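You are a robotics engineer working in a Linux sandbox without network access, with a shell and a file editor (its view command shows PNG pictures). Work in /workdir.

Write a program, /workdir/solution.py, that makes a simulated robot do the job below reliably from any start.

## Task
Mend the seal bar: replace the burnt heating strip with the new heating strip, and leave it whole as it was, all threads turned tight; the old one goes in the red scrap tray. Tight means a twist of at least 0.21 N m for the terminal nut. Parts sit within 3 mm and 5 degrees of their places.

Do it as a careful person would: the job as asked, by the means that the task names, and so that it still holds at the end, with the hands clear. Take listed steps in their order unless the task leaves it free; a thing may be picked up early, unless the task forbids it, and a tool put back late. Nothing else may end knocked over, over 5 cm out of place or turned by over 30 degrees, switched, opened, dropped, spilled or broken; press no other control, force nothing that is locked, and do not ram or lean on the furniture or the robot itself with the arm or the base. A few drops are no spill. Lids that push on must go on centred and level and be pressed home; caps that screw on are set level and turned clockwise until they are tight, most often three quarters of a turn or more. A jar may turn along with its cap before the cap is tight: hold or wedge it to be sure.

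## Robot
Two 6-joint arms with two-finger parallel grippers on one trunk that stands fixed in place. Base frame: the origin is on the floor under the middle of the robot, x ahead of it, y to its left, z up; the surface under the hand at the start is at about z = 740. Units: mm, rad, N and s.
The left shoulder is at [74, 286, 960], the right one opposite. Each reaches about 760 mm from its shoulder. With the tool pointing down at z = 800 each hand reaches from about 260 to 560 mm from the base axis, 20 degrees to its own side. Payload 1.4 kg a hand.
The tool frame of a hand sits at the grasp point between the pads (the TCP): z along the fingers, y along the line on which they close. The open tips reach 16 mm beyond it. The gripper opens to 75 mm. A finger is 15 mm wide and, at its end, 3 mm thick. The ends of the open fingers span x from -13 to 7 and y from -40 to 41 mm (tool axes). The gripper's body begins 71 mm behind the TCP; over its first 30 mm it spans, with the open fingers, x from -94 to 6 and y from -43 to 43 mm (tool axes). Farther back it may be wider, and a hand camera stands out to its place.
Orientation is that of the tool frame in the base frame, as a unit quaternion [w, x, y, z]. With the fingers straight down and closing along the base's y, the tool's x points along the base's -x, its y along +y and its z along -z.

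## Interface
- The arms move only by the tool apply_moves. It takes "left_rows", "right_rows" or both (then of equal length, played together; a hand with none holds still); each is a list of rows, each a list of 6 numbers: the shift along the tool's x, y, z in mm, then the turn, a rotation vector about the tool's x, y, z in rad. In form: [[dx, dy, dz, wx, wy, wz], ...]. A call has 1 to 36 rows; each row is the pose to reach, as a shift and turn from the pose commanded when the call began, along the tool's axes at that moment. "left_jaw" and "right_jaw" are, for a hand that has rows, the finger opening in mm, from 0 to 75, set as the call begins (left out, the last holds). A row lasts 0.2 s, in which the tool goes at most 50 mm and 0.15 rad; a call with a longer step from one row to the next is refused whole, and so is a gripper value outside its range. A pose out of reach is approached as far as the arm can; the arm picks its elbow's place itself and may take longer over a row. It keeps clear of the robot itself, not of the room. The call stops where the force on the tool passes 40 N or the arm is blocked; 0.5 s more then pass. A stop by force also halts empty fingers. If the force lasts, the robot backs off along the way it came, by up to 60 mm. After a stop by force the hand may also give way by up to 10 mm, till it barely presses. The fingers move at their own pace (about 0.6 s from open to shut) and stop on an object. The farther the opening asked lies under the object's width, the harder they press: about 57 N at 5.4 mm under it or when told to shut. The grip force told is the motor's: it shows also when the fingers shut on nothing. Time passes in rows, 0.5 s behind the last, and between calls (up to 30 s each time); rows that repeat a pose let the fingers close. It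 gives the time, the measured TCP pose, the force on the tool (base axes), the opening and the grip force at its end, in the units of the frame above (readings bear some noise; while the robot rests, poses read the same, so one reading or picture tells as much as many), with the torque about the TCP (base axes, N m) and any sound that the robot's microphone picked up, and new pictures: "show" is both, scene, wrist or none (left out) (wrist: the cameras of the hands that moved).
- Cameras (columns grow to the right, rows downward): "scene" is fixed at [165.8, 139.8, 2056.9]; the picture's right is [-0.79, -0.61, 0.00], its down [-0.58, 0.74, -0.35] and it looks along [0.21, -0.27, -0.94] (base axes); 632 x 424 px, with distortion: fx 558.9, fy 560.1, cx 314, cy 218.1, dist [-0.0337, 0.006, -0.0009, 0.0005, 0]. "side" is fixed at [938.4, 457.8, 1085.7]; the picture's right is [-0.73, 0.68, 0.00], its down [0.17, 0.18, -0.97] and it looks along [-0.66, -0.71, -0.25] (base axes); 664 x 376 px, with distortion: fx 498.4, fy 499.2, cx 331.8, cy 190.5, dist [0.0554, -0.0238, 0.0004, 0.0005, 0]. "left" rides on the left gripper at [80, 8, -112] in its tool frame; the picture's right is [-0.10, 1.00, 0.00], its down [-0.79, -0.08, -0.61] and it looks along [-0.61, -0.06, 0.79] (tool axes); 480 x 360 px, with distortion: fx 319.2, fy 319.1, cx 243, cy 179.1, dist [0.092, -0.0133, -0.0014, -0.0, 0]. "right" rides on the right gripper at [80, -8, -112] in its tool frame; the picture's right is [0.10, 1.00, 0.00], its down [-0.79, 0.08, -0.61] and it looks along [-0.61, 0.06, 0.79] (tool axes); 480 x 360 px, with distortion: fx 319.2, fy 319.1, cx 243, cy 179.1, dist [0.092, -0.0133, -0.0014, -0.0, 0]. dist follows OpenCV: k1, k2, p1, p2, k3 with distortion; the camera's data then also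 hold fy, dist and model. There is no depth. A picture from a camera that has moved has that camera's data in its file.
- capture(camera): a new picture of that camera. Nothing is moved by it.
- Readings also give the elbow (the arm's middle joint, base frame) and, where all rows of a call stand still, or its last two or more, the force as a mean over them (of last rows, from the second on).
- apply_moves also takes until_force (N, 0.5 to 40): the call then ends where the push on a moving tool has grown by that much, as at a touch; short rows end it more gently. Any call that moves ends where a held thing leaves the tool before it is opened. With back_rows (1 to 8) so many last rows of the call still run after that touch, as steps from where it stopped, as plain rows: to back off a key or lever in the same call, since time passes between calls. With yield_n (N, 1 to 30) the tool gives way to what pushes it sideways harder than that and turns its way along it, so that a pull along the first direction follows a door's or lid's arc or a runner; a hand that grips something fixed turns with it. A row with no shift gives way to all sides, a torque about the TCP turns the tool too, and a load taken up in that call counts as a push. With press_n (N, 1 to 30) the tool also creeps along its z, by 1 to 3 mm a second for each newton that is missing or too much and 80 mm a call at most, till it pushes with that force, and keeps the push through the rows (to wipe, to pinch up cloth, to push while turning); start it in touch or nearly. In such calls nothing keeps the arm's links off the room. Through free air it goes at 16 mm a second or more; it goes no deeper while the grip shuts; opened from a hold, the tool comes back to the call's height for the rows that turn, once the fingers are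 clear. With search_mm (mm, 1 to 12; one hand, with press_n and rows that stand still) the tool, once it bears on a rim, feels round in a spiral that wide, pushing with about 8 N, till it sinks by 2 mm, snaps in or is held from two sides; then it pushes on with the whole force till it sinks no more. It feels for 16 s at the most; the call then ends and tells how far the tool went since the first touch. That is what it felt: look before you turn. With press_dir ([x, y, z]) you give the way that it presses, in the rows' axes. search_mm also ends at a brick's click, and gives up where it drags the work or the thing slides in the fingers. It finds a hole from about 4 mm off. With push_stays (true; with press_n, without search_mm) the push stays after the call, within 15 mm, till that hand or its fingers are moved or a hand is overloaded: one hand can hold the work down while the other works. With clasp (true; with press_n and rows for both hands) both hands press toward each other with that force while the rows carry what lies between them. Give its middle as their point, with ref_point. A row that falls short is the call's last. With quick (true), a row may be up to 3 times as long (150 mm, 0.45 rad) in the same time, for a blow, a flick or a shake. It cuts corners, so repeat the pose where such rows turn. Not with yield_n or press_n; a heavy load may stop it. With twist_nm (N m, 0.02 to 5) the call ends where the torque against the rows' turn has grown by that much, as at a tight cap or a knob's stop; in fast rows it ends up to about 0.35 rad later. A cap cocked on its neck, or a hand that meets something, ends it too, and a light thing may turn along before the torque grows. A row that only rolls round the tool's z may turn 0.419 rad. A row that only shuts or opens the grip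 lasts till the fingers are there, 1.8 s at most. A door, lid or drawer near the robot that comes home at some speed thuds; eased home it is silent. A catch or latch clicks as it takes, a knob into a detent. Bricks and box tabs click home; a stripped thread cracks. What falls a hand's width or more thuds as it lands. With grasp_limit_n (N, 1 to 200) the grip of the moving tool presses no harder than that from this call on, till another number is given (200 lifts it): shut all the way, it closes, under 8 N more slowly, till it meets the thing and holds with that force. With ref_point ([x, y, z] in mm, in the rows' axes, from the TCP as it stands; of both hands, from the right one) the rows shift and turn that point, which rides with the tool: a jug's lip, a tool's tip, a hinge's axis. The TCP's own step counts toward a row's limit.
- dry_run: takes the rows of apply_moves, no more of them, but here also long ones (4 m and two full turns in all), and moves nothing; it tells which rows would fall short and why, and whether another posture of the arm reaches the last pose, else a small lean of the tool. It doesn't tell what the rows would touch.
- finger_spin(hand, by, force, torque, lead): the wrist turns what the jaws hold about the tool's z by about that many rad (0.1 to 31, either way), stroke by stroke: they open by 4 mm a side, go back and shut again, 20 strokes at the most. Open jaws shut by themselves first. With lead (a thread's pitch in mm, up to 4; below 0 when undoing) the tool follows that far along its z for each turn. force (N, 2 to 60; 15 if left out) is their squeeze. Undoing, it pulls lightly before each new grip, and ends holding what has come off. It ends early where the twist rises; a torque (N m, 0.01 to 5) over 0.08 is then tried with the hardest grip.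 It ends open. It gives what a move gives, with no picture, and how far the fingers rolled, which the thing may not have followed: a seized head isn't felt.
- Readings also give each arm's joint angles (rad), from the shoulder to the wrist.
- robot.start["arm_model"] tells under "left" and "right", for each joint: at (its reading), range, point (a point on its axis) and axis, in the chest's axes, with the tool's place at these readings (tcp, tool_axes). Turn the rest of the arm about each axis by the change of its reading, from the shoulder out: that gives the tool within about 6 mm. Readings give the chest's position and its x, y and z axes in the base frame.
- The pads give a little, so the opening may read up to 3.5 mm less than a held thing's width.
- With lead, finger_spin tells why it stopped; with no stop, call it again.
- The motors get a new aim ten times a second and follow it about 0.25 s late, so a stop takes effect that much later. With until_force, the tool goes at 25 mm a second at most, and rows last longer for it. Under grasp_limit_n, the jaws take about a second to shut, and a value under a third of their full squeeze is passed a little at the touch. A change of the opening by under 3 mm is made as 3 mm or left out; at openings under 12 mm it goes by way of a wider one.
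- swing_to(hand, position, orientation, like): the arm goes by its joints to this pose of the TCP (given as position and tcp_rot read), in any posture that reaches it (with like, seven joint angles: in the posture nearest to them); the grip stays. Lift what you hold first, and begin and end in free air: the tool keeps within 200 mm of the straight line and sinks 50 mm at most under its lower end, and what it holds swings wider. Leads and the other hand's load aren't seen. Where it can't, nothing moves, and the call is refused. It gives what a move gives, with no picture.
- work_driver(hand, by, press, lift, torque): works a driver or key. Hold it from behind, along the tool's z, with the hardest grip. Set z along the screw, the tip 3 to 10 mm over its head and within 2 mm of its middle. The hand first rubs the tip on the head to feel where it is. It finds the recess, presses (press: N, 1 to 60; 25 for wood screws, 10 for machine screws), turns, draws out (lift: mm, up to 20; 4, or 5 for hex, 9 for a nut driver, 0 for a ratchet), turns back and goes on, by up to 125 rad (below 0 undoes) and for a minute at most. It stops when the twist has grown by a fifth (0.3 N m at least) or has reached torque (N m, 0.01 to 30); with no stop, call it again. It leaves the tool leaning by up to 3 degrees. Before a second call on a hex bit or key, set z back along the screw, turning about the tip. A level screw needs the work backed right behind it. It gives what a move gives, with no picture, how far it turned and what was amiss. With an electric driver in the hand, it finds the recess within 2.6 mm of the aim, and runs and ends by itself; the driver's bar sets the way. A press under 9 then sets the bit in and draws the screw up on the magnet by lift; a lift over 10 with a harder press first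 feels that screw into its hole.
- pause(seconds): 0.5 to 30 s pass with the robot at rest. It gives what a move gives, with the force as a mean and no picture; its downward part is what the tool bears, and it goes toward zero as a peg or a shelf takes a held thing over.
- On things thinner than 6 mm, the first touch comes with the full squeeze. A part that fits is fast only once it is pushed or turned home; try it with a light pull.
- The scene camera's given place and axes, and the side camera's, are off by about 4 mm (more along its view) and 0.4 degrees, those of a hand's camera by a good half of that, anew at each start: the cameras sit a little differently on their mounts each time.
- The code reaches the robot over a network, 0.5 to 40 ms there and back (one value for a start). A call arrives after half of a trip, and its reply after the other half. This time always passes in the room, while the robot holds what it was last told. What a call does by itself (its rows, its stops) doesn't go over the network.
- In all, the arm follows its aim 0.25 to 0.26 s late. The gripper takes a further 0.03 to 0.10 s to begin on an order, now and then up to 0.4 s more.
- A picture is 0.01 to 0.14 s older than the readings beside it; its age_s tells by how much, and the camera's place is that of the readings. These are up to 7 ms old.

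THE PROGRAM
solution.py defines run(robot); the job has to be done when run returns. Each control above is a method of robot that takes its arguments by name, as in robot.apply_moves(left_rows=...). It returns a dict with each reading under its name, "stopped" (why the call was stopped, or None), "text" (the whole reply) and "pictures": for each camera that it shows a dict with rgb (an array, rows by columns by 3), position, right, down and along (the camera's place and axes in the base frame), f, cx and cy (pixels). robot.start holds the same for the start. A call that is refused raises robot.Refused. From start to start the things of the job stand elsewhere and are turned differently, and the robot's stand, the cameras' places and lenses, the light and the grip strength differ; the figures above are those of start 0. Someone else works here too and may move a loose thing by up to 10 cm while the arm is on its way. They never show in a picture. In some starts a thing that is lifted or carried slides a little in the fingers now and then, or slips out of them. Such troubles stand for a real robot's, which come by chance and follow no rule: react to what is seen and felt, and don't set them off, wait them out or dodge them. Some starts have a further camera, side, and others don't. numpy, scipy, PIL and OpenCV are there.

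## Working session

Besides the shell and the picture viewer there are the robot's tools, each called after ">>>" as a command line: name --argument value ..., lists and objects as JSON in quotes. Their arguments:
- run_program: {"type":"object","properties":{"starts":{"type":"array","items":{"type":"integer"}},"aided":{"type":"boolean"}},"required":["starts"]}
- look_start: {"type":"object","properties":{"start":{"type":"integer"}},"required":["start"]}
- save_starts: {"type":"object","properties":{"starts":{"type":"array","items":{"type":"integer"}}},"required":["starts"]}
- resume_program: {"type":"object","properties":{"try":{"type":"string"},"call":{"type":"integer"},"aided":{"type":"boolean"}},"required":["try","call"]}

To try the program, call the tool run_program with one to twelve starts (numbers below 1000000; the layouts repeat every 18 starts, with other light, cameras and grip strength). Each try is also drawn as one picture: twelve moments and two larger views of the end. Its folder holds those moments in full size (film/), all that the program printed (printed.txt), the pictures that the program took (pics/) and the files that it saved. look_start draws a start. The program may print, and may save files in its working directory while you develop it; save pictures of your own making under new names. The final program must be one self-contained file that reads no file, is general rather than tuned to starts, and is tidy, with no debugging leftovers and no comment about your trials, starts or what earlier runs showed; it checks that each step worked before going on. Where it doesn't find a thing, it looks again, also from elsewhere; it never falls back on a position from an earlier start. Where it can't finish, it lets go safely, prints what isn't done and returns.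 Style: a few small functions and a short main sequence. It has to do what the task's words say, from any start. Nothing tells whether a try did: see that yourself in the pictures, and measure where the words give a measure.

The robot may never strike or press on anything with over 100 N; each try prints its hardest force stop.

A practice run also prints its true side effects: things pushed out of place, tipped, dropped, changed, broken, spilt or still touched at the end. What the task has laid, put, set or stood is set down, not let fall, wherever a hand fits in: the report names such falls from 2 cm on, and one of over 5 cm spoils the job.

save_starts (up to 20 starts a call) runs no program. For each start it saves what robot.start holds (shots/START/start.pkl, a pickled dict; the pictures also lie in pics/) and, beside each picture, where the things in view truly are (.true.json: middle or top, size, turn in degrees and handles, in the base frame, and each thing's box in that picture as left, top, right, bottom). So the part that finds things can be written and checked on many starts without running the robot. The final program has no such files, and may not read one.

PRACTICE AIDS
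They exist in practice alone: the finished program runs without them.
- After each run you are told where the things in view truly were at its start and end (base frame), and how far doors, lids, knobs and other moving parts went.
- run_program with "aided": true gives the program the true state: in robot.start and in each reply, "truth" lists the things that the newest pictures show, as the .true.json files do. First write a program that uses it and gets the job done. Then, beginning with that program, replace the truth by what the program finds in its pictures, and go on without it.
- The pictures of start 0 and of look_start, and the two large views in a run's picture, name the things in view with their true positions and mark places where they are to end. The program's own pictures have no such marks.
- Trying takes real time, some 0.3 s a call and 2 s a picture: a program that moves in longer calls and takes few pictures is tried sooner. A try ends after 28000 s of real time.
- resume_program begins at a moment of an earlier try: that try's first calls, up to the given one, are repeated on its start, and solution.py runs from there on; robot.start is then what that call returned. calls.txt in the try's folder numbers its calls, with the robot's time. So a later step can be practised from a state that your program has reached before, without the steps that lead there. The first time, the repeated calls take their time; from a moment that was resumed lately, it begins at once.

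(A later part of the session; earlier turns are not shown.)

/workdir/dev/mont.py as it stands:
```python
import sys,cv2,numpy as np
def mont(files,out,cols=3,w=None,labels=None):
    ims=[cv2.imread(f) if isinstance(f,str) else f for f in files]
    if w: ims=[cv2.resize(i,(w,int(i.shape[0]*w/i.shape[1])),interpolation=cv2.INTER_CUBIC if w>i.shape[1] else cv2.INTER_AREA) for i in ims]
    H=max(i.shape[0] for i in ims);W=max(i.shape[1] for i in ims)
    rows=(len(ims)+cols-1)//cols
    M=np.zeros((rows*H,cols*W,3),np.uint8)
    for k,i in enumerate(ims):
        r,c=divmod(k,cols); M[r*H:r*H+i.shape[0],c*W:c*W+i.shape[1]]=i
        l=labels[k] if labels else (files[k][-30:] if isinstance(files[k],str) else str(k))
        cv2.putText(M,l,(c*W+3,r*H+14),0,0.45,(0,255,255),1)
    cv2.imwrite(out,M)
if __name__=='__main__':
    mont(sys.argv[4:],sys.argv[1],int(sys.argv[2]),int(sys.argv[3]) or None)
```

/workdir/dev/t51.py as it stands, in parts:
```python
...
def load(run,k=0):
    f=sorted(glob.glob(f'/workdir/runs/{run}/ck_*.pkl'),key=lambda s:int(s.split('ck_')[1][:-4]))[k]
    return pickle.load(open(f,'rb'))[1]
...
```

```bash
cd /workdir; r=runs/042_start0; sed -n '/move 46 /,/move 66 /p' $r/dbg.txt | cut -c1-170 | sed -E 's/\| jig.*\| term/term/'; python3 - <<'E'
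import pickle
log=pickle.load(open('/workdir/runs/042_start0/log.pkl','rb'))
for l in log[:150]:
    if l['call']=='capture': print(l['n'],[(t['centre'],t.get('yaw'),t.get('tilt')) for t in l['r']['truth'] if ('terminal' in t['name'] or 'end clamp' in t['name']) and t['centre'][0]>500])
print(log[50]['r']['text'][:900])
E
python3 dev/mont.py view/a.jpg 3 520 $r/ov_014.jpg $r/ov_060.jpg $r/ov_077.jpg
```

```text
    move 46 r (-1.3 0.4 -3.3|0.3 0.1 0.3) F [-9.3 -2.   0.6] M -0.03 jaw 26.6
    move 47 r (-1.4 0.3 -2.8|-0.3 0.5 -0.1) F [-7.2 -5.3  0.1] M 0.03 jaw 39.6
    move 48 r (-1.1 0.1 -2.0|0.2 0.3 0.2) F [-5.4  0.  -0.5] M -0.05 jaw 26.4
    move 49 r (-2.3 -0.3 -3.4|-0.3 0.6 0.2) F [-7.5 -4.4  0.1] M 0.02 jaw 40.5
  !! 50 stopped in row 9 (right hand): the held thing left the tool []
  MISHAP 50 stopped in row 9 (right hand): the held thing left the tool; the commanded pose is now the measured one move<stroke<unscrew
    move 50 r (1.8 7.8 8.2|1.9 -1.5 -78.5) F [0.7 1.3 1.9] M -0.06 jaw 0.0
    move 51 r  F [1.4 1.4 0. ] M -0.04 jaw 44.7
  look 54  terminal  0.76 -0.8 0.7 -0.4 0.0°
  look 56  terminal  0.75 0.5 0.4 -1.0 0.0°
  look 58  terminal  0.81 0.3 -0.7 1.1 -0.0°
  look 60  terminal  0.78 -0.1 0.1 -0.1 -0.0°
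    move 61 r (-2.5 -0.3 -5.5|-0.4 0.9 0.3) F [-4.6 -4.3  0.1] M 0.01 jaw 44.7
  face right lean 38 19
    move 62 r (-0.2 -0.5 -1.6|0.0 -0.3 -0.1) F [-8.  -1.3 -0.5] M -0.05 jaw 26.2
    move 63 r (-0.9 0.2 -1.1|-0.0 0.2 0.1) F [-7.2 -5.  -0.2] M 0.03 jaw 40.3
  !! 64 stopped in row 12 (right hand): the held thing left the tool []
  MISHAP 64 stopped in row 12 (right hand): the held thing left the tool; the commanded pose is now the measured one move<stroke<unscrew
    move 64 r (2.5 7.8 8.3|2.2 -1.5 -59.3) F [-0.3  0.5 -0.1] M -0.02 jaw 0.0
    move 65 r  F [ 0.5 -1.   1.8] M 0.01 jaw 45.3
  fingers 0.92 (-0.3 0.0 0.6|-0.0 0.0 0.0)
  look 69  | jig 0.76/0.76/0.79 arm(-7.3 -2.3 0.3|-0.8 -0.1 2.4) | seal bar 0.86 -0.4 -0.3 0.0 0.1°
  look 71  terminal  0.74 -0.2 1.2 0.0 -0.0°
  look 73  terminal  0.74 0.9 0.2 -1.4 -0.0°
  look 75  terminal  0.85 0.3 -1.6 -0.1 -0.0°
  look 77  terminal  0.79 -0.1 -0.2 0.3 0.0°
    move 78 r (-2.8 -2.1 -4.1|-0.3 0.5 0.2) F [-0.1 -1.   1.3] M 0.00 jaw 45.3
  face right lean 38 19
    move 79 r (-0.9 0.4 -3.0|0.1 1.3 -1.8) F [-9.3 -0.3 -0.4] M -0.68 jaw 26.2
    move 80 r (-1.2 -0.0 -1.9|-0.4 0.4 -0.0) F [1.4 0.3 0.4] M 0.07 jaw 40.3
  !! 81 stopped in row 12 (right hand): the held thing left the tool []
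  MISHAP 81 stopped in row 12 (right hand): the held thing left the tool; the commanded pose is now the measured one move<stroke<unscrew
    move 81 r (7.0 9.5 8.9|3.1 -2.2 -59.4) F [-0.7  0.   0. ] M 0.03 jaw 0.0
    move 82 r  F [-0.1 -0.4 -0.1] M 0.01 jaw 44.7
  look 85  terminal  0.74 -0.5 0.4 0.2 0.0°
  look 87  terminal  0.78 -0.0 0.9 -0.6 0.0°
  look 89  terminal  0.81 0.6 -1.2 0.4 -0.0°
  look 91  terminal  0.78 0.0 -0.2 -0.3 0.0°
    move 92 r (-1.6 -0.8 -1.4|-0.2 0.5 -0.3) F [-4.7 -4.1  1.2] M -0.02 jaw 44.7
  face right lean 38 19
  !! 93 stopped in row 8 (right hand): the held thing left the tool []
  MISHAP 93 stopped in row 8 (right hand): the held thing left the tool; the commanded pose is now the measured one move<stroke<unscrew
    move 93 r (-1.2 5.7 8.9|1.3 -1.4 -88.7) F [-0.1  0.  -0.6] M -0.01 jaw 0.0
    move 94 r  F [-0.4  0.8 -0.3] M -0.01 jaw 44.7
  look 97  terminal  0.69 -0.2 -0.3 0.6 0.0°
  look 99  terminal  0.73 -0.2 0.1 -0.8 0.0°
  look 101  terminal  0.78 0.4 -0.2 0.2 0.0°
  look 103  terminal  0.71 0.1 0.0 0.3 0.0°
    move 104 r (-0.7 -0.9 0.2|-0.0 0.2 -0.2) F [-1.4 -0.7  1.3] M 0.00 jaw 44.7
  face right lean 45 19
    move 105 r (-0.4 0.5 -0.3|0.2 0.1 0.3) F [-8.6 -1.   1.5] M -0.02 jaw 26.2
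    move 106 r (-0.3 1.0 -1.2|0.2 -0.1 0.2) F [-4.9 -5.5 -0.1] M 0.03 jaw 40.3
    move 107 r (-0.3 0.2 -1.0|0.1 0.1 0.1) F [-0.4 -0.4  0.1] M 0.00 jaw 26.6
    move 108 r (-0.9 0.2 -1.2|0.1 0.0 0.1) F [-6.4 -6.1 -0.2] M 0.05 jaw 39.6
    move 109 r (-0.1 0.2 -1.1|0.1 0.0 0.3) F [-7.8  1.4 -0.2] M -0.01 jaw 26.4
    move 110 r (-0.6 -0.0 -0.1|0.1 -0.2 0.1) F [-4.9 -4.3  0.5] M 0.03 jaw 39.6
    move 111 r (0.2 0.4 0.3|0.1 0.3 -0.0) F [4.4 0.4 3.3] M 0.06 jaw 26.4
    move 112 r (-0.6 0.8 -0.3|0.0 0.2 -0.0) F [-6.8 -5.7  0. ] M 0.04 jaw 40.3
    move 113 r (-0.5 0.2 -0.0|0.3 -0.0 0.0) F [-2.8 -0.2  0.1] M -0.06 jaw 26.8
    move 114 r (-0.3 0.8 -0.7|0.2 -0.0 -0.0) F [-5.9 -6.7  0.3] M 0.05 jaw 39.8
    move 115 r (-0.2 0.4 -0.2|0.2 0.1 -0.0) F [-6.7  0.3  0.7] M 0.00 jaw 26.2
    move 116 r (-0.8 0.5 0.4|0.2 -0.2 0.3) F [-5.9 -4.5 -0.2] M 0.03 jaw 40.0
    move 117 r (0.2 0.3 0.4|0.1 0.3 0.2) F [-7.2  0.   0.1] M -0.06 jaw 26.8
    move 118 r (-0.6 0.0 -0.8|-0.0 -0.0 0.2) F [-6.5 -6.   0. ] M 0.07 jaw 39.8
    move 119 r (-0.6 0.2 -0.9|0.2 0.0 -0.3) F [-8.1 -0.4  0.4] M -0.03 jaw 26.4
    move 120 r (-1.0 0.4 -1.1|0.1 0.1 0.2) F [-6.7 -6.   0.1] M 0.04 jaw 40.5
    move 121 r (-0.6 -0.3 -1.0|-0.0 0.1 0.1) F [-8.6 -0.9  0. ] M -0.04 jaw 26.4
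    move 122 r (-1.2 0.4 -0.7|0.1 0.1 0.2) F [-5.7 -5.3  0.7] M 0.04 jaw 40.5
    move 123 r (-0.2 -0.2 -0.3|-0.0 0.1 -0.0) F [-2.5  0.5  1. ] M -0.10 jaw 26.8
    move 124 r (-1.0 1.0 -0.5|0.3 0.3 0.3) F [-5.3 -5.3  0.2] M 0.05 jaw 39.8
    move 125 r (-0.5 -0.2 -0.2|-0.0 0.3 -0.1) F [-8.3 -0.7  0.4] M 0.00 jaw 26.2
    move 126 r (-0.2 0.7 -0.3|-0.0 0.0 0.3) F [-7.4 -6.   0.1] M 0.04 jaw 40.0
    move 127 r (-0.5 0.6 -0.2|0.4 0.0 0.1) F [-6.8 -0.5 -0.2] M -0.01 jaw 26.8
    move 128 r (-1.1 -0.0 -1.4|0.1 -0.0 0.2) F [-7.  -4.8  0.3] M 0.01 jaw 39.8
    move 129 r (-0.6 0.7 -1.1|0.4 -0.0 0.2) F [-7.6 -0.9  0.3] M -0.05 jaw 26.4
    move 130 r (-1.0 0.3 -0.5|0.1 -0.0 0.3) F [-5.3 -4.6  0.7] M 0.06 jaw 40.3
    move 131 r (-0.4 0.1 -0.8|0.2 -0.1 -0.0) F [-6.4 -0.1  0.6] M -0.05 jaw 26.4
    move 132 r (-0.5 1.1 -0.6|0.1 0.1 0.2) F [-0.6 -1.   1.2] M 0.04 jaw 40.5
    move 133 r (-0.5 -0.0 -0.4|0.1 -0.2 0.0) F [-6.6 -0.7  1.5] M 0.02 jaw 26.8
    move 134 r (-0.8 0.3 -0.7|0.0 0.2 0.1) F [-6.9 -5.2 -0.4] M 0.04 jaw 39.8
    move 135 r (-0.6 -0.3 -0.4|0.0 -0.2 0.2) F [-7.6  0.   1.7] M -0.04 jaw 26.2
    move 136 r (-0.9 0.3 -0.6|-0.0 0.1 -0.0) F [-6.6 -6.2 -0.1] M 0.06 jaw 40.0
    move 137 r (-0.5 0.8 -0.3|0.4 -0.0 0.2) F [-2.  -1.   1.3] M 0.00 jaw 26.8
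    move 138 r (-0.3 1.0 -1.2|0.0 -0.2 0.2) F [-7.4 -5.9  0.2] M 0.07 jaw 39.8
    move 139 r (-0.4 -0.6 -0.6|-0.1 -0.2 -0.0) F [-6.5 -0.3 -0.4] M -0.01 jaw 26.4
  look 141  terminal  0.61 -1.0 0.3 1.0 0.0°
  truth [('new heati', [526.0, -239.0, 756.0], -132.0, 0), ('non-stick', [439.0, -206.0, 775.0], -135.0, 0), ('end clamp', [545.0, -99.0, 787.0], -137.0, 0), ('end clamp'
STEP 2 lay it aside n=141 t=0
  plan 3.0s right lean 30 grip [-5.6  0.  20.2] to [ 600. -310.  740.] -0
  look 143  terminal  0.81 -0.1 0.6 -1.5 -0.0°
  look 145  terminal  0.83 0.1 0.1 -0.1 0.0°
    move 146 r (-1.0 -0.6 -0.8|-0.1 0.1 -0.3) F [-4.2 -1.9  1.6] M 0.01 jaw 44.2
    move 147 r  F [-2.6 -0.8  1. ] M 0.00 jaw 26.4
    move 148 r (-1.7 0.1 -2.9|0.1 0.3 0.1) F [-0.2 -0.8 -1.9] M 0.01 jaw 26.4
  look 149  | jig 0.80/0.86 arm(-0.2 -0.3 -0.5|-0.1 0.1 0.0) | seal bar 0.75 -0.6 0.1 0.0 -0.0° | load 0.68(-0.8 0.1 -0.1|-0.1 -0.1 0.0) at [157.9   0.   87. ]
  look 152  | load 0.75(-0.6 0.1 -0.1|-0.0 -0.2 0.0)
    move 154 r (1.3 0.6 3.8|0.3 -0.3 0.0) F [-0.9  0.6  1.4] M 0.03 jaw 26.4
  look 157  | terminal  0.73 0.0 0.6 0.0 0.1°
  truth [('new heati', [526.0, -239.0, 756.0], -132.0, 0), ('non-stick', [438.0, -206.0, 775.0], -135.0, 0), ('end clamp', [545.0, -99.0, 787.0], -137.0, 0), ('end clamp'
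STEP 3 unscrew a nut n=157 t=0
  look 160  terminal  0.88 -0.2 -0.3 0.9 0.0°
  look 162  terminal  0.87 0.1 0.5 -0.4 0.0°
  look 164  terminal  0.88 -0.0 0.0 -0.1 0.0°
  look 166  terminal  0.89 0.1 0.0 -0.4 0.0°
    move 167 r (0.7 0.1 0.6|-0.1 -0.4 0.2) F [-0.9 -0.3  1.5] M -0.02 jaw 44.2
  face right lean 0 19
    move 168 r (-0.3 -0.5 -0.0|-0.3 0.3 0.1) F [ 4.  -0.7 -0.2] M -0.05 jaw 26.8
    move 169 r (0.4 0.1 0.5|0.3 -0.2 0.2) F [-0.2  0.9 -0.5] M 0.03 jaw 39.8
    move 170 r (-0.5 -0.1 0.9|-0.3 0.2 -0.1) F [-0.3 -0.9  0.8] M -0.06 jaw 26.2
    move 171 r (0.0 -0.2 -0.2|-0.0 -0.1 0.1) F [ 1.4 -0.3 -0.9] M 0.05 jaw 40.0
    move 172 r (-0.9 -0.1 -0.0|-0.3 0.3 0.2) F [ 3.6 -1.2  0.1] M -0.07 jaw 26.8
    move 173 r (0.1 0.1 -0.2|-0.1 -0.1 0.0) F [ 3.5 -0.5 -1.2] M 0.03 jaw 39.8
    move 174 r (-0.5 -0.1 -0.1|-0.0 0.1 0.1) F [-2.1 -1.1 -2. ] M -0.11 jaw 26.4
    move 175 r (0.7 -0.4 0.1|-0.1 0.0 0.3) F [ 1.6  0.1 -0.6] M 0.07 jaw 40.3
    move 176 r (-0.6 -0.3 0.4|-0.4 0.0 0.1) F [ 3.9  0.5 -1.1] M -0.06 jaw 26.6
    move 177 r (0.9 -0.6 -0.6|-0.0 -0.1 0.1) F [ 3.  -0.1 -1. ] M 0.03 jaw 39.6
    move 178 r (-0.1 0.3 -0.3|0.2 0.1 0.2) F [ 2.2 -1.2 -1.2] M -0.04 jaw 26.6
    move 179 r (1.0 -0.3 -0.2|0.0 -0.2 0.2) F [ 2.6 -0.3 -0.1] M 0.07 jaw 39.6
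    move 180 r (-0.4 0.0 -0.1|-0.2 -0.3 0.2) F [ 3.2 -0.2  0.3] M -0.08 jaw 26.4
    move 181 r (1.0 -0.2 -0.2|-0.1 0.0 -0.1) F [ 2.6 -1.2 -2.1] M 0.03 jaw 40.5
    move 182 r (-0.5 0.4 -0.1|-0.1 0.0 0.1) F [3.7 0.4 0.1] M -0.06 jaw 26.8
    move 183 r (0.6 0.2 0.1|-0.0 -0.1 -0.1) F [ 3.2 -0.4 -0.7] M 0.07 jaw 39.8
    move 184 r (-0.3 0.1 0.3|-0.1 0.2 0.2) F [ 3.1 -0.1  0.4] M -0.06 jaw 26.2
    move 185 r (1.0 0.4 0.0|0.1 -0.1 0.1) F [ 2.2 -0.8 -1.2] M 0.02 jaw 40.0
    move 186 r (-0.4 0.1 0.3|-0.1 0.3 0.1) F [ 1.4 -1.6  0.3] M -0.05 jaw 26.8
    move 187 r (0.8 -0.7 -0.9|0.2 -0.2 0.1) F [ 2.7  0.8 -2. ] M 0.00 jaw 39.8
    move 188 r (0.3 0.6 -0.7|-0.0 -0.1 0.1) F [3.5 0.1 0.2] M -0.06 jaw 26.4
    move 189 r (1.4 -1.0 -0.7|-0.0 -0.1 0.1) F [ 2.8 -0.1 -0.4] M 0.04 jaw 40.3
    move 190 r (0.5 1.4 -0.3|0.2 0.2 -0.1) F [ 2.8 -1.5 -0.5] M -0.07 jaw 26.6
    move 191 r (0.7 -0.9 -0.7|-0.0 -0.1 -0.0) F [ 3.7 -0.2 -0.1] M 0.03 jaw 39.6
    move 192 r (0.0 0.7 -0.3|-0.1 0.2 -0.2) F [ 0.4 -1.5 -1.7] M -0.05 jaw 26.6
    move 193 r (1.0 -0.6 -0.1|0.3 -0.2 -0.3) F [-0.1  0.  -1.1] M 0.04 jaw 39.6
    move 194 r (0.3 0.8 -0.1|0.2 0.1 0.3) F [ 2.3 -0.1  0.4] M -0.08 jaw 26.4
    move 195 r (0.8 -0.6 -0.2|-0.2 -0.1 0.1) F [ 2.  -0.4 -0.8] M 0.04 jaw 40.5
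    move 196 r (0.3 1.0 -0.1|0.0 0.3 -0.1) F [ 3.2 -0.9 -1. ] M -0.07 jaw 26.8
    move 197 r (0.3 -0.2 -0.5|-0.1 0.0 0.2) F [ 0.   0.1 -0.5] M 0.02 jaw 39.8
    move 198 r (0.1 0.6 -0.4|-0.0 -0.1 0.1) F [ 1.4 -0.7  0.3] M -0.01 jaw 26.2
    move 199 r (0.9 -0.7 -1.0|-0.0 -0.1 0.0) F [ 3.  -0.4 -0.8] M 0.05 jaw 40.0
    move 200 r (0.2 0.8 -0.9|0.1 0.2 -0.0) F [ 2.   0.4 -0.2] M -0.04 jaw 26.8
    move 201 r (0.9 -0.9 -0.3|0.1 0.1 0.1) F [ 1.7 -0.8 -0.4] M 0.07 jaw 39.8
    move 202 r (0.3 0.5 -0.3|-0.1 -0.2 0.0) F [ 2.9 -0.1  0.7] M -0.05 jaw 26.2
  look 204  terminal  0.84 0.1 -0.3 0.2 0.0°
  truth [('new heati', [526.0, -239.0, 756.0], -132.0, 0), ('non-stick', [438.0, -205.0, 775.0], -135.0, 0), ('end clamp', [544.0, -99.0, 787.0], -137.0, 0), ('end clamp'
STEP 4 lay it aside n=204 t=0
  plan 1.5s right lean 0 grip [-1.2  0.  21.2] to [ 360. -400.  740.] -0
  look 206  terminal  0.88 -0.1 0.5 -0.7 0.0°
  look 208  terminal  0.85 0.4 0.0 -0.4 0.0°
    move 209 r (0.9 0.4 -0.1|-0.1 -0.3 0.1) F [-0.4 -0.5  1.3] M 0.02 jaw 44.2
    move 210 r  F [-0.6 -0.7  2.6] M 0.04 jaw 26.4
    move 211 r (0.8 -0.2 -1.1|-0.1 0.1 0.0) F [-0.5 -1.2 -2.3] M 0.03 jaw 26.4
  look 212  | jig 0.83/0.88 arm(0.2 -0.1 -0.1|0.0 -0.1 -0.0) | seal bar 0.71 -0.2 -0.2 0.0 0.1° | load 0.67(-0.1 0.2 0.0|0.0 -0.1 -0.0) at [-156.5   -0.8   88.8]
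  look 215  | jig 0.58/0.65/0.80 arm(0.1 -1.0 -0.7|-0.0 0.0 0.0) | seal bar 0.76 -0.4 0.8 0.0 0.2° | load 0.65/0.73(-0.1 0.2 0.0|0.0 -0.1 -0.0)
    move 217 r (0.7 -0.4 3.0|-0.1 -0.3 0.2) F [1.  1.1 1.8] M -0.05 jaw 26.4
  look 220  terminal  0.88 0.1 -0.6 0.0 -1.4°
  truth [('new heati', [526.0, -239.0, 756.0], -132.0, 0), ('non-stick', [438.0, -205.0, 775.0], -135.0, 0), ('end clamp', [545.0, -98.0, 787.0], -137.0, 0), ('end clamp'
STEP 5 take off a clamp n=220 t=0
  plan 5.7s right lean 30 grip [ 7.6 -0.  17.7] to [ 420. -430.  740.] 158
  look 223  | jig 0.65/0.63/0.73 arm(-0.8 2.1 0.5|-0.0 -0.1 0.2) | seal bar 0.58 -0.3 0.1 0.0 0.1° | end clamp 0.82 -0.7 0.2 -0.0 -2.8°
  look 225  | jig 0.66/0.69/0.82 arm(0.4 -1.0 -0.5|-0.1 -0.0 -0.1) | seal bar 0.71 -0.3 0.1 0.0 0.1° | end clamp 0.79 -0.3 0.4 -0.0 -2.7°
    move 226 r (-0.8 -0.4 -1.9|-0.1 0.3 -0.4) F [0.2 0.3 0.4] M 0.01 jaw 41.4
    move 227 r  F [-1.2 -0.3  1.8] M -0.02 jaw 25.3
    move 228 r (0.5 0.8 -0.6|0.0 0.0 0.1) F [-0.8 -0.5 -1.6] M 0.01 jaw 25.3
  look 229  | jig 0.67/0.71/0.74 arm(-0.3 0.1 -0.5|-0.1 0.1 0.0) | seal bar 0.69 -0.3 0.2 0.0 0.0° | load 0.71(-0.2 0.0 0.1|-0.0 0.1 -0.0) at [159.    0.5  88.9]
  look 232  | load 0.84(-0.1 0.0 0.2|-0.0 0.4 -0.0)
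    move 234 r (0.3 -1.0 5.0|-0.0 0.4 -0.3) F [-1.8  1.1  6.7] M -0.04 jaw 25.3
  look 237  | end clamp 0.81 -0.1 -2.5 0.0 0.2°
  truth [('new heati', [526.0, -239.0, 756.0], -132.0, 0), ('non-stick', [438.0, -205.0, 775.0], -135.0, 0), ('end clamp', [419.0, -421.0, 747.0], 158.0, 0), ('end clamp'
STEP 6 take off a clamp n=237 t=0
  plan 0.6s right lean 0 grip [ 0.8  0.  18.7] to [ 300. -430.  740.] -45
  look 240  | jig 0.89/0.88 arm(0.1 -0.2 0.1|0.1 -0.1 -0.2) | seal bar 0.81 -0.9 0.5 0.0 0.4° | end clamp 0.85 0.4 0.9 0.0 0.3°
  look 242  | jig 0.80/0.79 arm(-0.3 0.8 -0.1|0.0 -0.0 0.2) | seal bar 0.77 -0.6 0.3 0.0 0.3° | end clamp 0.86 0.5 1.1 0.0 0.3°
    move 243 r (1.7 -0.8 -0.1|-0.1 -0.2 0.2) F [ 0.3 -0.4  1.8] M 0.00 jaw 42.5
    move 244 r  F [0.5 0.9 2.4] M 0.00 jaw 25.3
    move 245 r (0.9 -0.9 -0.6|0.1 0.0 -0.2) F [-0.4  0.4 -2. ] M -0.02 jaw 25.3
  DROP end clamp at [ 325.  -325.6  817.4] -> [('end clamp', [419.0, -422.0, 747.0], 156.0, 0), ('end clamp', [466.0, -402.0, 747.0], -14.0, 180)]
  MISHAP 249 dropped take<transfer
    move 250 r  F [ 1.   0.  -1.1] M 0.01 jaw 45.3
  plan 2.2s right lean 0 grip [ 0.8  0.  18.7] to [ 300. -430.  740.] -45
  MISHAP 253 the end clamp is not seen at its place pin<look<approach
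  look 253  | jig 0.85/0.87 arm(-0.1 -0.9 -0.1|-0.1 0.0 -0.1) | seal bar 0.81 -0.7 0.4 0.0 0.4° | end clamp 0.23
    move 254 r  F [ 0.8  0.  -0.6] M 0.04 jaw 45.3
  changes 256 end clamp 0.80 [ 450. -403.] -15 | 0.57 [ 480. -409.] 171 | 0.50 [ 426. -421.] 35 | 0.48 [ 336. -334.] -123
  fingers 0.88 (-0.0 -0.0 -0.1|-0.0 0.0 0.0)
  look 259  | jig 0.80/0.75 arm(-6.0 -3.9 1.2|-0.3 -0.2 2.6) | seal bar 0.77 0.8 -1.1 0.0 0.1°
  look 261  | jig 0.62/0.63/0.79 arm(-3.0 -3.2 -4.7|0.5 -0.8 0.2) | seal bar 0.77 0.5 0.8 0.0 0.0°
  pin 261 57s  | end clamp 0.80 4.8 -1.4 0.0 0.8° [ 454.8 -404.4  754. ] yaw -14 z-axis [   0    0 -100]  {(0.0, 0.0, 1.0): 0.51, (0.0, 1.0, 0.0): 0.31, (0.0, -1.0, 0.0):
  look 264  | jig 0.74/0.73/0.80 arm(-0.2 -1.3 0.2|0.1 0.1 -0.0) | seal bar 0.73 0.4 -0.1 0.0 -0.0°
  pin 264 42s  | end clamp 0.80 0.2 -0.3 -0.0 0.2° [ 455.1 -404.6  754. ] yaw -14 z-axis [   0    0 -100]  {(0.0, 0.0, 1.0): 0.54, (0.0, 1.0, 0.0): 0.32, (0.0, -1.0, 0.0)
  tumble right lean 48 -> -30 to [ 270.8 -462.   768.3] yaw -68 z-axis [-37  90 -21]
  look 267  | end clamp 0.87 0.9 -3.1 -0.0 -0.5°
  look 269  | end clamp 0.96 2.1 0.2 -0.0 0.1°
    move 270 r (-1.5 0.2 -0.6|-0.1 0.5 -0.2) F [-5.2  0.1  5.9] M 0.08 jaw 42.5
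    move 271 r  F [-2.8  0.9  1.9] M 0.01 jaw 25.3
    move 272 r (0.7 -0.3 -0.6|-0.2 0.2 -0.1) F [ 0.5 -1.4 -2.1] M 0.01 jaw 25.3
  look 273  | load 0.86(-1.5 -0.0 0.0|-0.0 0.3 0.0)
  look 276  | jig 0.89/0.89 arm(2.2 -1.4 -0.2|-0.2 -0.2 -0.1) | load 0.83(-1.4 0.1 -0.0|0.0 0.1 -0.0)
< truncated lines 197-243 >
... F [1.4 0.6 1.3] M 0.03 jaw 29.9
    move 344 r  F [-2.4 -0.8  0.3] M 0.04 jaw 13.0
    move 345 r (0.4 0.7 -1.5|0.1 -0.1 0.2) F [-0.2  0.8 -1.2] M 0.00 jaw 13.0
  DROP burnt strip at [ 434.6 -210.6  815.6] -> [('burnt hea', [439.0, -206.0, 778.0], -135.0, 0)]
  MISHAP 349 dropped take<transfer
    move 350 r  F [ 1.   1.7 -1.4] M -0.01 jaw 44.9
  plan 1.0s right lean 0 grip [38.8  0.  11.7] to [372.3 -78.7 745. ] 41
  look 353  | jig 0.87/0.81 arm(-0.2 -0.8 -0.6|-0.1 0.1 -0.1) | seal bar 0.75 0.2 0.4 0.0 0.3° | burnt str 0.90 0.4 -0.8 0.0 0.1°
  look 355  | jig 0.87/0.80 arm(0.2 -0.4 0.3|-0.0 -0.0 0.0) | seal bar 0.73 -0.1 0.1 0.0 0.2° | burnt str 0.92 0.2 0.4 0.0 -0.0°
    move 356 r (-0.8 0.1 0.5|0.1 -0.3 0.2) F [-0.1 -0.3  1. ] M 0.02 jaw 29.9
    move 357 r  F [-1.6 -0.5  1.5] M 0.02 jaw 13.0
    move 358 r (-0.2 0.6 -1.7|-0.1 0.3 0.2) F [-4.7 -1.1 -1.7] M -0.01 jaw 13.0
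  look 359  | jig 0.63/0.90/0.90 arm(0.2 -0.6 -0.1|-0.1 -0.0 -0.1) | seal bar 0.76 -0.1 0.1 0.0 0.0° | load 0.88(-0.0 -0.1 0.2|0.0 -0.0 0.1) at [ 1.   0.9 88.1]
  look 362  | jig 0.72/0.76/0.74 arm(-0.4 0.6 -0.4|-0.0 0.1 0.1) | seal bar 0.75 0.8 -0.2 0.0 0.0° | scrap tra 0.77 0.9 -1.0 0.0 0.0° | load 0.85(-0.0 0.0 0.2|0.0 -0.1 0.
    move 364 r (1.0 0.0 5.9|0.0 0.0 -0.0) F [-2.3 -2.3  4. ] M 0.04 jaw 13.0
  look 367  | jig 0.75/0.75/0.75 arm(0.4 -1.0 -0.4|-0.0 0.1 -0.1) | seal bar 0.75 0.8 -0.3 0.0 0.1° | burnt str 0.68 0.9 -3.6 0.0 -0.4°
  search scrap tray 0.75 [374.4 -81.1 740. ] 40.5 | 0.64 [ 351.  -100.9  740. ] 40.5 | 0.64 [397.6 -61.3 740. ] 40.4 | 0.59 [ 327.5 -121.   740. ] 40.4
  truth [('new heati', [527.0, -240.0, 756.0], -132.0, 0), ('non-stick', [560.0, -275.0, 762.0], -132.0, 0), ('end clamp', [419.0, -422.0, 747.0], 156.0, 0), ('end clamp'
STEP 9 fit the new strip n=370 t=0
  plan 0.2s right lean 0 grip [-135.2    0.    10.7] to [ 435.2 -213.3  776. ] 45
  look 373  | jig 0.89/0.90 arm(0.4 -0.1 -0.6|0.3 0.1 0.0) | seal bar 0.84 0.5 -0.0 0.0 0.1° | new strip 0.94 1.9 -0.8 0.0 0.7°
  look 375  | jig 0.86/0.90 arm(-0.8 -0.5 -0.7|0.2 0.2 -0.0) | seal bar 0.89 -0.2 0.2 0.0 0.0° | new strip 0.87 -0.7 0.4 0.0 0.1°
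    move 376 r (-0.7 -0.1 -1.9|-0.2 0.2 -0.0) F [ 2.4 -0.2  0.3] M -0.02 jaw 29.9
    move 377 r  F [0.7 0.  0.4] M -0.02 jaw 13.0
    move 378 r (-1.3 0.3 -2.7|0.1 0.7 0.4) F [ 2.3 -0.3 -2.7] M -0.05 jaw 13.0
  DROP new strip at [ 519.6 -245.9  793.3] -> [('new heati', [526.0, -243.0, 756.0], -132.0, 0)]
  MISHAP 382 dropped take<transfer
    move 383 r  F [ 0.  -0.3 -0.7] M 0.01 jaw 44.7
  changes 386 new strip 0.87 [ 525. -253.] 49 | 0.59 [ 495. -214.] 30 | 0.57 [ 543. -229.] 47 | 0.56 [ 501. -277.] 49
  look 389  | jig 0.68/0.71/0.67 arm(-0.2 0.8 0.6|0.1 -0.1 0.1) | seal bar 0.52 -0.2 0.1 0.0 0.0°
  pin 389 3s  | new strip 0.89 -0.1 2.2 -3.5 -0.0° pitch 1.4 [ 524.9 -250.8  750.5] yaw 49 z-axis [-23  17  96] astray {(0.0, 0.0, 1.0): 0.9} [('new heati', [526.0, -243.
  look 391  | jig 0.69/0.72/0.66 arm(0.0 -0.1 0.4|-0.2 -0.2 -0.1) | seal bar 0.62 -0.2 -0.0 0.0 0.3°
  pin 391 5s  | new strip 0.90 -0.7 0.7 -2.0 -0.3° pitch 1.2 [ 524.2 -250.1  752. ] yaw 49 z-axis [-22  17  96] astray {(0.0, 0.0, 1.0): 0.9} [('new heati', [526.0, -243.
  plan 0.7s right lean 12 grip [-137.     0.    10.4] to [ 434.1 -213.   776. ] 45
  look 393  | jig 0.91/0.91 arm(0.3 -0.4 0.5|-0.0 -0.1 0.0) | seal bar 0.85 0.1 0.2 0.0 0.1° | new strip 0.89 -1.0 -0.4 1.3 -0.3° pitch 0.5
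  look 395  | jig 0.84/0.89 arm(-0.0 0.3 -0.4|0.1 0.0 -0.0) | seal bar 0.95 -0.3 0.4 0.0 0.0° | new strip 0.85 -1.2 0.3 0.2 -0.0°
    move 396 r (-0.8 -0.6 -0.6|0.1 0.0 0.1) F [-3.3  0.2  0.5] M -0.03 jaw 29.7
    move 397 r  F [-2.1  1.3  0.2] M 0.00 jaw 13.0
    move 398 r (-1.9 -1.2 -2.2|-0.1 0.7 -0.1) F [-1.1  0.6 -2.3] M -0.03 jaw 13.0
  look 399  | jig 0.86/0.86 arm(-0.7 -0.6 -0.1|-0.1 0.1 -0.1) | seal bar 0.85 -0.1 0.2 0.0 0.0° | load 0.73(-0.6 0.1 0.1|0.1 0.1 0.1)
  look 401  | jig 0.75/0.74/0.74 arm(-0.4 -1.5 -0.2|-0.1 0.0 -0.3) | seal bar 0.70 0.4 -0.1 0.0 -0.1° | load 0.68(-0.4 0.1 0.2|0.1 0.1 0.2) at [-159.8    0.1   94.9] far 
  look 403  | jig 0.81/0.81 arm(-0.1 -0.1 0.0|-0.0 -0.0 -0.0) | seal bar 0.78 0.3 0.1 0.0 0.0° | load 0.69(-0.4 0.0 0.1|0.1 0.1 0.1) at [-159.5    1.    72.4] far [156.5 
    at [-0.5  6.  27.7] [157.3   4.4  37.8]
    at [-0.6  0.3 21.6] [157.2  -0.2  34.2]
    at [-0.  -0.  11.4] [157.2  -0.2  33.3]
    move 407 r (-0.1 0.4 0.4|-0.0 0.1 0.3) F [-3.1 -1.4  1.1] M 0.04 jaw 13.0
    move 408 r (0.3 0.1 2.3|0.1 0.3 0.1) F [-1.1  0.8  4.4] M 0.04 jaw 13.0
  held 409  | load 0.73(-0.2 0.1 0.2|0.0 0.0 0.1)
    at [ 0.9 -0.2  0.8] [158.9   0.5   1. ]
  look 412  | jig 0.75/0.77/0.72 arm(-0.4 -0.5 -0.3|0.0 0.1 -0.1) | seal bar 0.70 0.0 0.6 0.0 0.3° | new strip 0.82 0.8 -0.3 0.0 -0.2°
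  look 415  | jig 0.66/0.65/0.71 arm(-0.3 1.3 0.5|0.1 -0.0 0.3) | seal bar 0.63 0.6 0.0 0.0 0.1°
  far end 0.73 [-0.2  2.4 -0.4]
  truth [('new heati', [439.0, -205.0, 778.0], -135.0, 0), ('non-stick', [560.0, -275.0, 762.0], -133.0, 0), ('end clamp', [419.0, -422.0, 747.0], 156.0, 0), ('end clamp'
STEP 10 put the cover back n=415 t=0
  plan 0.4s right lean 0 grip [-121.2    0.    18.7] to [ 435.  -212.9  767. ] 45
  look 417  | jig 0.80/0.73 arm(0.2 -0.7 -0.4|-0.1 -0.0 -0.0) | seal bar 0.63 -0.1 0.0 0.0 -0.1° | cover 0.90 -1.2 -0.6 -0.0 -0.1°
  look 419  | jig 0.76/0.74/0.69 arm(-0.2 0.9 -0.2|0.0 0.1 0.1) | seal bar 0.41 | cover 0.86 0.1 -0.5 -0.0 -0.1°
    move 420 r (1.1 -0.2 -1.8|0.2 -0.1 -0.0) F [3.3 0.2 2. ] M 0.04 jaw 38.1
    move 421 r  F [ 0.8  0.  -0.4] M -0.03 jaw 20.9
    move 422 r (-1.0 -0.5 -2.3|0.1 0.5 0.0) F [-1.   0.4 -2.8] M -0.04 jaw 20.9
  DROP cover at [ 555.8 -282.5  792.4] -> [('non-stick', [550.0, -268.0, 762.0], -134.0, 0)]
  MISHAP 426 dropped take<transfer
    move 427 r  F [ 1.4 -0.1 -0.7] M 0.01 jaw 44.7
  changes 430 cover 0.87 [ 546. -277.] 46 | 0.80 [ 567. -253.] 46 | 0.79 [ 522. -298.] 46 | 0.72 [ 504. -322.] 48
  look 433  | jig 0.89/0.93 arm(-0.0 0.3 -0.3|0.0 0.1 0.1) | seal bar 0.50 -0.2 0.3 0.0 -0.1°
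  pin 433 13s  | cover 0.82 1.5 1.9 -2.8 0.7° pitch 0.5 [ 547.5 -275.1  751.2] yaw 46 z-axis [  2  -3 100] astray {(0.0, 0.0, 1.0): 0.82, (0.0, 1.0, 0.0): 0.55, (0.0, -1.
  look 435  | jig 0.87/0.93 arm(0.3 -2.0 0.2|-0.1 -0.1 -0.3) | seal bar 0.49 -0.1 0.1 0.0 0.1°
  pin 435 16s  | cover 0.68 -8.3 -1.2 13.2 -0.8° pitch -4.1 [ 539.3 -276.6  767.2] yaw 45 z-axis [-16  25  95] astray {(0.0, 0.0, 1.0): 0.66, (0.0, 1.0, 0.0): 0.44, (0.0,
  plan 0.5s right lean 0 grip [-121.2    0.    18.7] to [ 434.3 -212.9  767. ] 45
  look 437  | jig 0.78/0.87 arm(0.1 -0.5 0.5|0.0 -0.1 -0.1) | seal bar 0.68 -0.2 0.2 0.0 0.1° | cover 0.81 3.0 -0.5 0.4 0.6° pitch -1.0
  look 439  | jig 0.71/0.73/0.72 arm(-0.0 -0.0 -0.1|0.0 0.0 -0.0) | seal bar 0.45 | cover 0.81 2.9 2.1 -4.2 0.8° pitch 2.9
    move 440 r (0.4 0.2 -0.6|0.2 0.1 -0.0) F [-3.6  1.   0. ] M 0.00 jaw 37.6
    move 441 r  F [-0.5  0.6  2. ] M -0.03 jaw 21.3
    move 442 r (-1.7 -0.0 -2.5|-0.1 0.4 -0.0) F [-0.3  0.  -2.2] M -0.02 jaw 21.3
  look 443  | jig 0.78/0.66 arm(0.0 0.2 -0.1|0.0 0.0 0.0) | seal bar 0.56 -0.0 0.0 0.0 -0.0° | load 0.63/0.62(0.1 -0.1 0.3|-0.2 0.1 0.9)
  look 445  | jig 0.85/0.89 arm(-0.3 -0.6 -0.1|-0.1 0.0 -0.1) | seal bar 0.79 0.4 -0.2 0.0 -0.1° | load 0.61/0.67(0.2 0.3 -0.1|-0.1 -0.1 0.1) at [-145.6    1.3   94.2] fa
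  look 447  | jig 0.73/0.73/0.79 arm(0.1 0.6 0.1|-0.0 0.0 0.1) | seal bar 0.68 0.3 -0.1 0.0 -0.0° | load 0.68(0.1 -0.3 0.4|-0.1 0.1 0.9) at [-145.1    1.6   53.1] far [14
    at [ 3.5  3.4 14.3] [147.1   1.3  28.8]
    at [ 3.6 -1.   6.5] [147.   -3.1  24.1]
    move 450 r (3.7 2.4 2.0|0.5 -0.9 -0.3) F [-0.4  0.9  0.6] M -0.11 jaw 20.9
    move 451 r (4.6 1.9 3.5|0.4 -1.0 -0.7) F [0.2 1.9 4.9] M 0.00 jaw 20.9
  held 452  | load 0.63/0.79(-1.5 0.0 5.5|-0.1 0.1 0.0)
    at [ 7.5 -1.9 -3.4] [151.4  -0.9   1.8]
  look 453  | jig 0.60/0.61/0.80 arm(-0.1 0.8 0.2|-0.0 0.0 0.1) | seal bar 0.62 0.0 0.2 0.0 0.2° | cover 0.55 0.5 -0.5 0.0 0.3°
    at [ 0.  -1.4  0. ] [144.   0.   0.]
  look 456  | jig 0.76/0.75/0.79 arm(-0.0 -0.0 -0.2|-0.0 0.0 0.0) | seal bar 0.76 -0.1 -0.3 0.0 0.1° | cover 0.82 0.4 1.3 0.0 0.2°
  look 459  | jig 0.75/0.75/0.77 arm(-0.3 0.2 -0.0|0.0 0.0 0.0) | seal bar 0.61 0.6 -0.2 0.0 0.3°
  far end 0.82 [ 0.3 -0.2 -1.1]
  truth [('new heati', [439.0, -206.0, 778.0], -135.0, 0), ('non-stick', [444.0, -202.0, 775.0], -134.0, 0), ('end clamp', [419.0, -422.0, 747.0], 156.0, 0), ('end clamp'
STEP 11 put a clamp back n=459 t=0
  plan 0.2s right lean 30 grip [ 7.6 -0.  17.7] to [ 546.4 -101.1  780. ] -135
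  look 461  | end clamp 0.87 -0.2 1.1 0.0 -1.7°
  look 463  | end clamp 0.77 1.1 -0.7 0.0 -0.3°
    move 464 r (-0.2 0.8 -0.3|0.1 0.2 -0.0) F [-0.7  0.4  2.5] M -0.04 jaw 41.8
    move 465 r  F [-1.   0.4  2.1] M 0.01 jaw 25.3
    move 466 r (0.6 -0.4 -0.2|0.0 -0.1 -0.0) F [ 0.1  0.3 -1.7] M 0.00 jaw 25.3
  DROP end clamp at [ 421.4 -432.3  784.9] -> [('end clamp', [424.0, -425.0, 747.0], 156.0, 0), ('end clamp', [336.0, -513.0, 747.0], 135.0, 0)]
  MISHAP 470 dropped take<transfer
    move 471 r  F [ 1.1 -0.9 -2.4] M -0.01 jaw 44.9
  changes 474 end clamp 0.91 [ 423. -430.] 157 | 0.64 [ 393. -424.] -8 | 0.49 [ 192. -586.] -51 | 0.46 [ 411. -400.] -87
  look 477  | jig 0.75/0.75/0.78 arm(0.3 0.5 0.2|-0.0 -0.0 0.1) | seal bar 0.74 0.2 -0.4 0.0 0.0°
  pin 477 23s  | end clamp 0.84 2.7 -7.2 0.0 -30.4° [ 426.1 -433.9  740. ] yaw 156 z-axis [  0   0 100]  {(0.0, 0.0, 1.0): 0.85, (0.0, 1.0, 0.0): 0.36, (0.0, -1.0, 0.0): 
  look 480  | jig 0.78/0.83 arm(-0.1 0.2 -0.1|0.0 0.1 0.0) | seal bar 0.72 0.1 -0.2 0.0 0.0°
  pin 480 23s  | end clamp 0.83 0.1 0.7 0.0 -0.4° [ 426.2 -433.2  740. ] yaw 156 z-axis [  0   0 100]  {(0.0, 0.0, 1.0): 0.84, (0.0, 1.0, 0.0): 0.34, (0.0, -1.0, 0.0): 0.
  plan 0.3s right lean 30 grip [ 7.6 -0.  17.7] to [ 546.4 -101.7  780. ] -135
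  look 483  | end clamp 0.91 -1.0 -1.8 0.0 -0.4°
  look 485  | end clamp 0.80 0.8 0.4 0.0 0.1°
    move 486 r (-0.4 0.7 -0.2|0.0 0.1 0.2) F [-1.5  0.2  3.9] M 0.04 jaw 41.8
    move 487 r  F [-2.4 -0.1  2.6] M 0.00 jaw 25.3
    move 488 r (0.4 -0.1 0.2|-0.1 -0.1 -0.1) F [ 0.3  0.2 -2.2] M -0.02 jaw 25.3
  look 489  | load 0.88(0.0 0.1 0.2|0.0 0.2 0.0)
  look 491  | jig 0.48/0.50/0.67 arm(0.6 -0.2 0.8|0.1 -0.0 -0.0) | seal bar 0.54 -0.2 -0.1 0.0 0.0° | load 0.70(0.0 0.1 -0.0|-0.0 -0.1 -0.0) at [160.2   0.2  98.2]
  look 493  | jig 0.65/0.64/0.77 arm(0.2 -1.1 0.0|0.0 0.1 -0.1) | seal bar 0.62 0.1 0.1 0.0 0.1° | load 0.86(0.0 0.1 0.2|0.0 0.1 -0.0) at [156.4   0.4  73.2]
    at [-2.  -6.1 24. ] 
    at [-0.1 -0.2 17.6] 
    at [-0.3 -0.5  7.2] 
    move 497 r (-0.8 -0.7 6.1|-0.2 -0.1 -0.1) F [-5.2 -2.5  4.1] M 0.07 jaw 25.3
  held 498  | load 0.64/0.63(0.3 0.1 0.1|0.0 -0.1 -0.0)
    at [-1.9  0.   2.5] 
  look 501  | jig 0.78/0.74 arm(0.1 -1.3 -0.6|-0.0 0.1 -0.1) | seal bar 0.65 -0.2 -0.0 0.0 0.1° | end clamp 0.78 1.9 1.2 0.0 19.5°
  truth [('new heati', [439.0, -206.0, 778.0], -135.0, 0), ('non-stick', [444.0, -202.0, 775.0], -134.0, 0), ('end clamp', [546.0, -99.0, 790.0], -135.0, 0), ('end clamp'
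STEP 12 put a clamp back n=501 t=0
  MISHAP 501 neither arm can move the end clamp plan<transfer<refit<persist
    move 502 r  F [ 2.   1.  -0.9] M -0.01 jaw 45.3
  MISHAP 502 neither arm can move the end clamp plan<transfer<refit<persist
    move 503 r  F [ 1.9  1.2 -0.9] M 0.02 jaw 45.3
  MISHAP 504 neither arm can move the end clamp plan<transfer<refit<persist
    move 505 r  F [ 0.9  0.4 -0.7] M 0.00 jaw 45.3
  MISHAP 505 neither arm can move the end clamp plan<transfer<refit<persist
    move 506 r  F [-0.1  0.3 -1.1] M 0.02 jaw 45.3
  MISHAP 506 neither arm can move the end clamp plan<transfer<refit<persist
    move 507 r  F [ 1.2  0.1 -1.2] M 0.03 jaw 45.3
  MISHAP 507 neither arm can move the end clamp plan<transfer<refit<persist
  MISHAP 507 giving up after 6 attempts persist
Traceback (most recent call last):
  File "/workdir/dev/dbg.py", line 163, in go
    B.persist(step,*parts)
    ~~~~~~~~~^^^^^^^^^^^^^
  File "/workdir/dev/main.py", line 1297, in persist
    raise Mishap(f"giving up after {ATTEMPTS} attempts")
main.Mishap: giving up after 6 attempts

3 [([546.0, -99.0, 787.0], -135.0, 0), ([551.0, -94.0, 802.0], -135.0, 0)]
6 [([546.0, -99.0, 787.0], -135.0, 0), ([551.0, -94.0, 802.0], -135.0, 0)]
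8 [([546.0, -99.0, 787.0], -135.0, 0), ([551.0, -94.0, 802.0], -135.0, 0)]
10 [([546.0, -99.0, 787.0], -135.0, 0), ([551.0, -94.0, 802.0], -135.0, 0)]
12 [([546.0, -99.0, 787.0], -135.0, 0), ([551.0, -94.0, 802.0], -135.0, 0)]
14 [([546.0, -99.0, 787.0], -135.0, 0), ([551.0, -94.0, 802.0], -135.0, 0)]
54 [([544.0, -99.0, 787.0], -136.0, 0), ([550.0, -94.0, 808.0], 40.0, 0)]
56 [([544.0, -99.0, 787.0], -136.0, 0), ([550.0, -94.0, 808.0], 40.0, 0)]
58 [([544.0, -99.0, 787.0], -136.0, 0), ([550.0, -94.0, 808.0], 40.0, 0)]
60 [([544.0, -99.0, 787.0], -136.0, 0), ([550.0, -94.0, 808.0], 40.0, 0)]
69 [([544.0, -99.0, 787.0], -136.0, 0), ([550.0, -94.0, 808.0], 97.0, 0)]
71 [([544.0, -99.0, 787.0], -136.0, 0), ([550.0, -94.0, 808.0], 97.0, 0)]
73 [([544.0, -99.0, 787.0], -136.0, 0), ([550.0, -94.0, 808.0], 97.0, 0)]
75 [([544.0, -99.0, 787.0], -136.0, 0), ([550.0, -94.0, 808.0], 97.0, 0)]
77 [([544.0, -99.0, 787.0], -136.0, 0), ([550.0, -94.0, 808.0], 97.0, 0)]
85 [([544.0, -99.0, 787.0], -136.0, 0), ([550.0, -94.0, 808.0], 103.0, 0)]
87 [([544.0, -99.0, 787.0], -136.0, 0), ([550.0, -94.0, 808.0], 103.0, 0)]
89 [([544.0, -99.0, 787.0], -136.0, 0), ([550.0, -94.0, 808.0], 103.0, 0)]
91 [([544.0, -99.0, 787.0], -136.0, 0), ([550.0, -94.0, 808.0], 103.0, 0)]
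97 [([545.0, -99.0, 787.0], -136.0, 0), ([550.0, -94.0, 808.0], 91.0, 0)]
99 [([545.0, -99.0, 787.0], -136.0, 0), ([550.0, -94.0, 808.0], 91.0, 0)]
101 [([545.0, -99.0, 787.0], -136.0, 0), ([550.0, -94.0, 808.0], 91.0, 0)]
103 [([545.0, -99.0, 787.0], -136.0, 0), ([550.0, -94.0, 808.0], 91.0, 0)]
141 [([545.0, -99.0, 787.0], -137.0, 0), ([550.0, -94.0, 808.0], 50.0, 0)]
143 [([545.0, -99.0, 787.0], -137.0, 0), ([550.0, -94.0, 808.0], 50.0, 0)]
145 [([545.0, -99.0, 787.0], -137.0, 0), ([550.0, -94.0, 808.0], 50.0, 0)]
149 [([545.0, -99.0, 787.0], -137.0, 0), ([549.0, -94.0, 835.0], 48.0, 0)]
t: 229.9
left_position: [245.5, 300.9, 1004.9]
left_tcp_rot: [-0.001, 0.0, 1.0, -0.002]
left_ft_force: [1.8, -0.4, 0.5]
left_moment: [0.01, -0.01, 0.02]
left_opening: 75.0
left_grasp_force: 0.1
left_joint angles: [-0.007, -0.155, 0.0, 1.871, 1.429, 1.567, -0.005]
left_elbow: [38.8, 299.9, 1221.0]
right_position: [559.0, -96.1, 831.3]
right_tcp_rot: [0.266, -0.078, 0.96, 0.035]
right_ft_force: [0.7, 1.3, 1.9]
right_moment: [-0.02, -0.02, -0.06]
right_opening: 0.0
right_grasp_force: 38.9
right_joint angles: [0.401, 0.824, 0.0, 1.307, 0.475, 1.669, 0.213]
right_elbow: [256.9, -217.0, 1139.1]
right joints allow a turn about the tool's z of: [1.745, -2.269]
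chest position: [-0.0, 0.0, 959.8]
chest axes: [[1.0, 0.0, 0.0], [0.0, 1.0, 0.0], [0.0, 0.0, 1.0]]
stopped in row 9 (right hand): the held thing left the tool; the commanded pose is now the measured one
```

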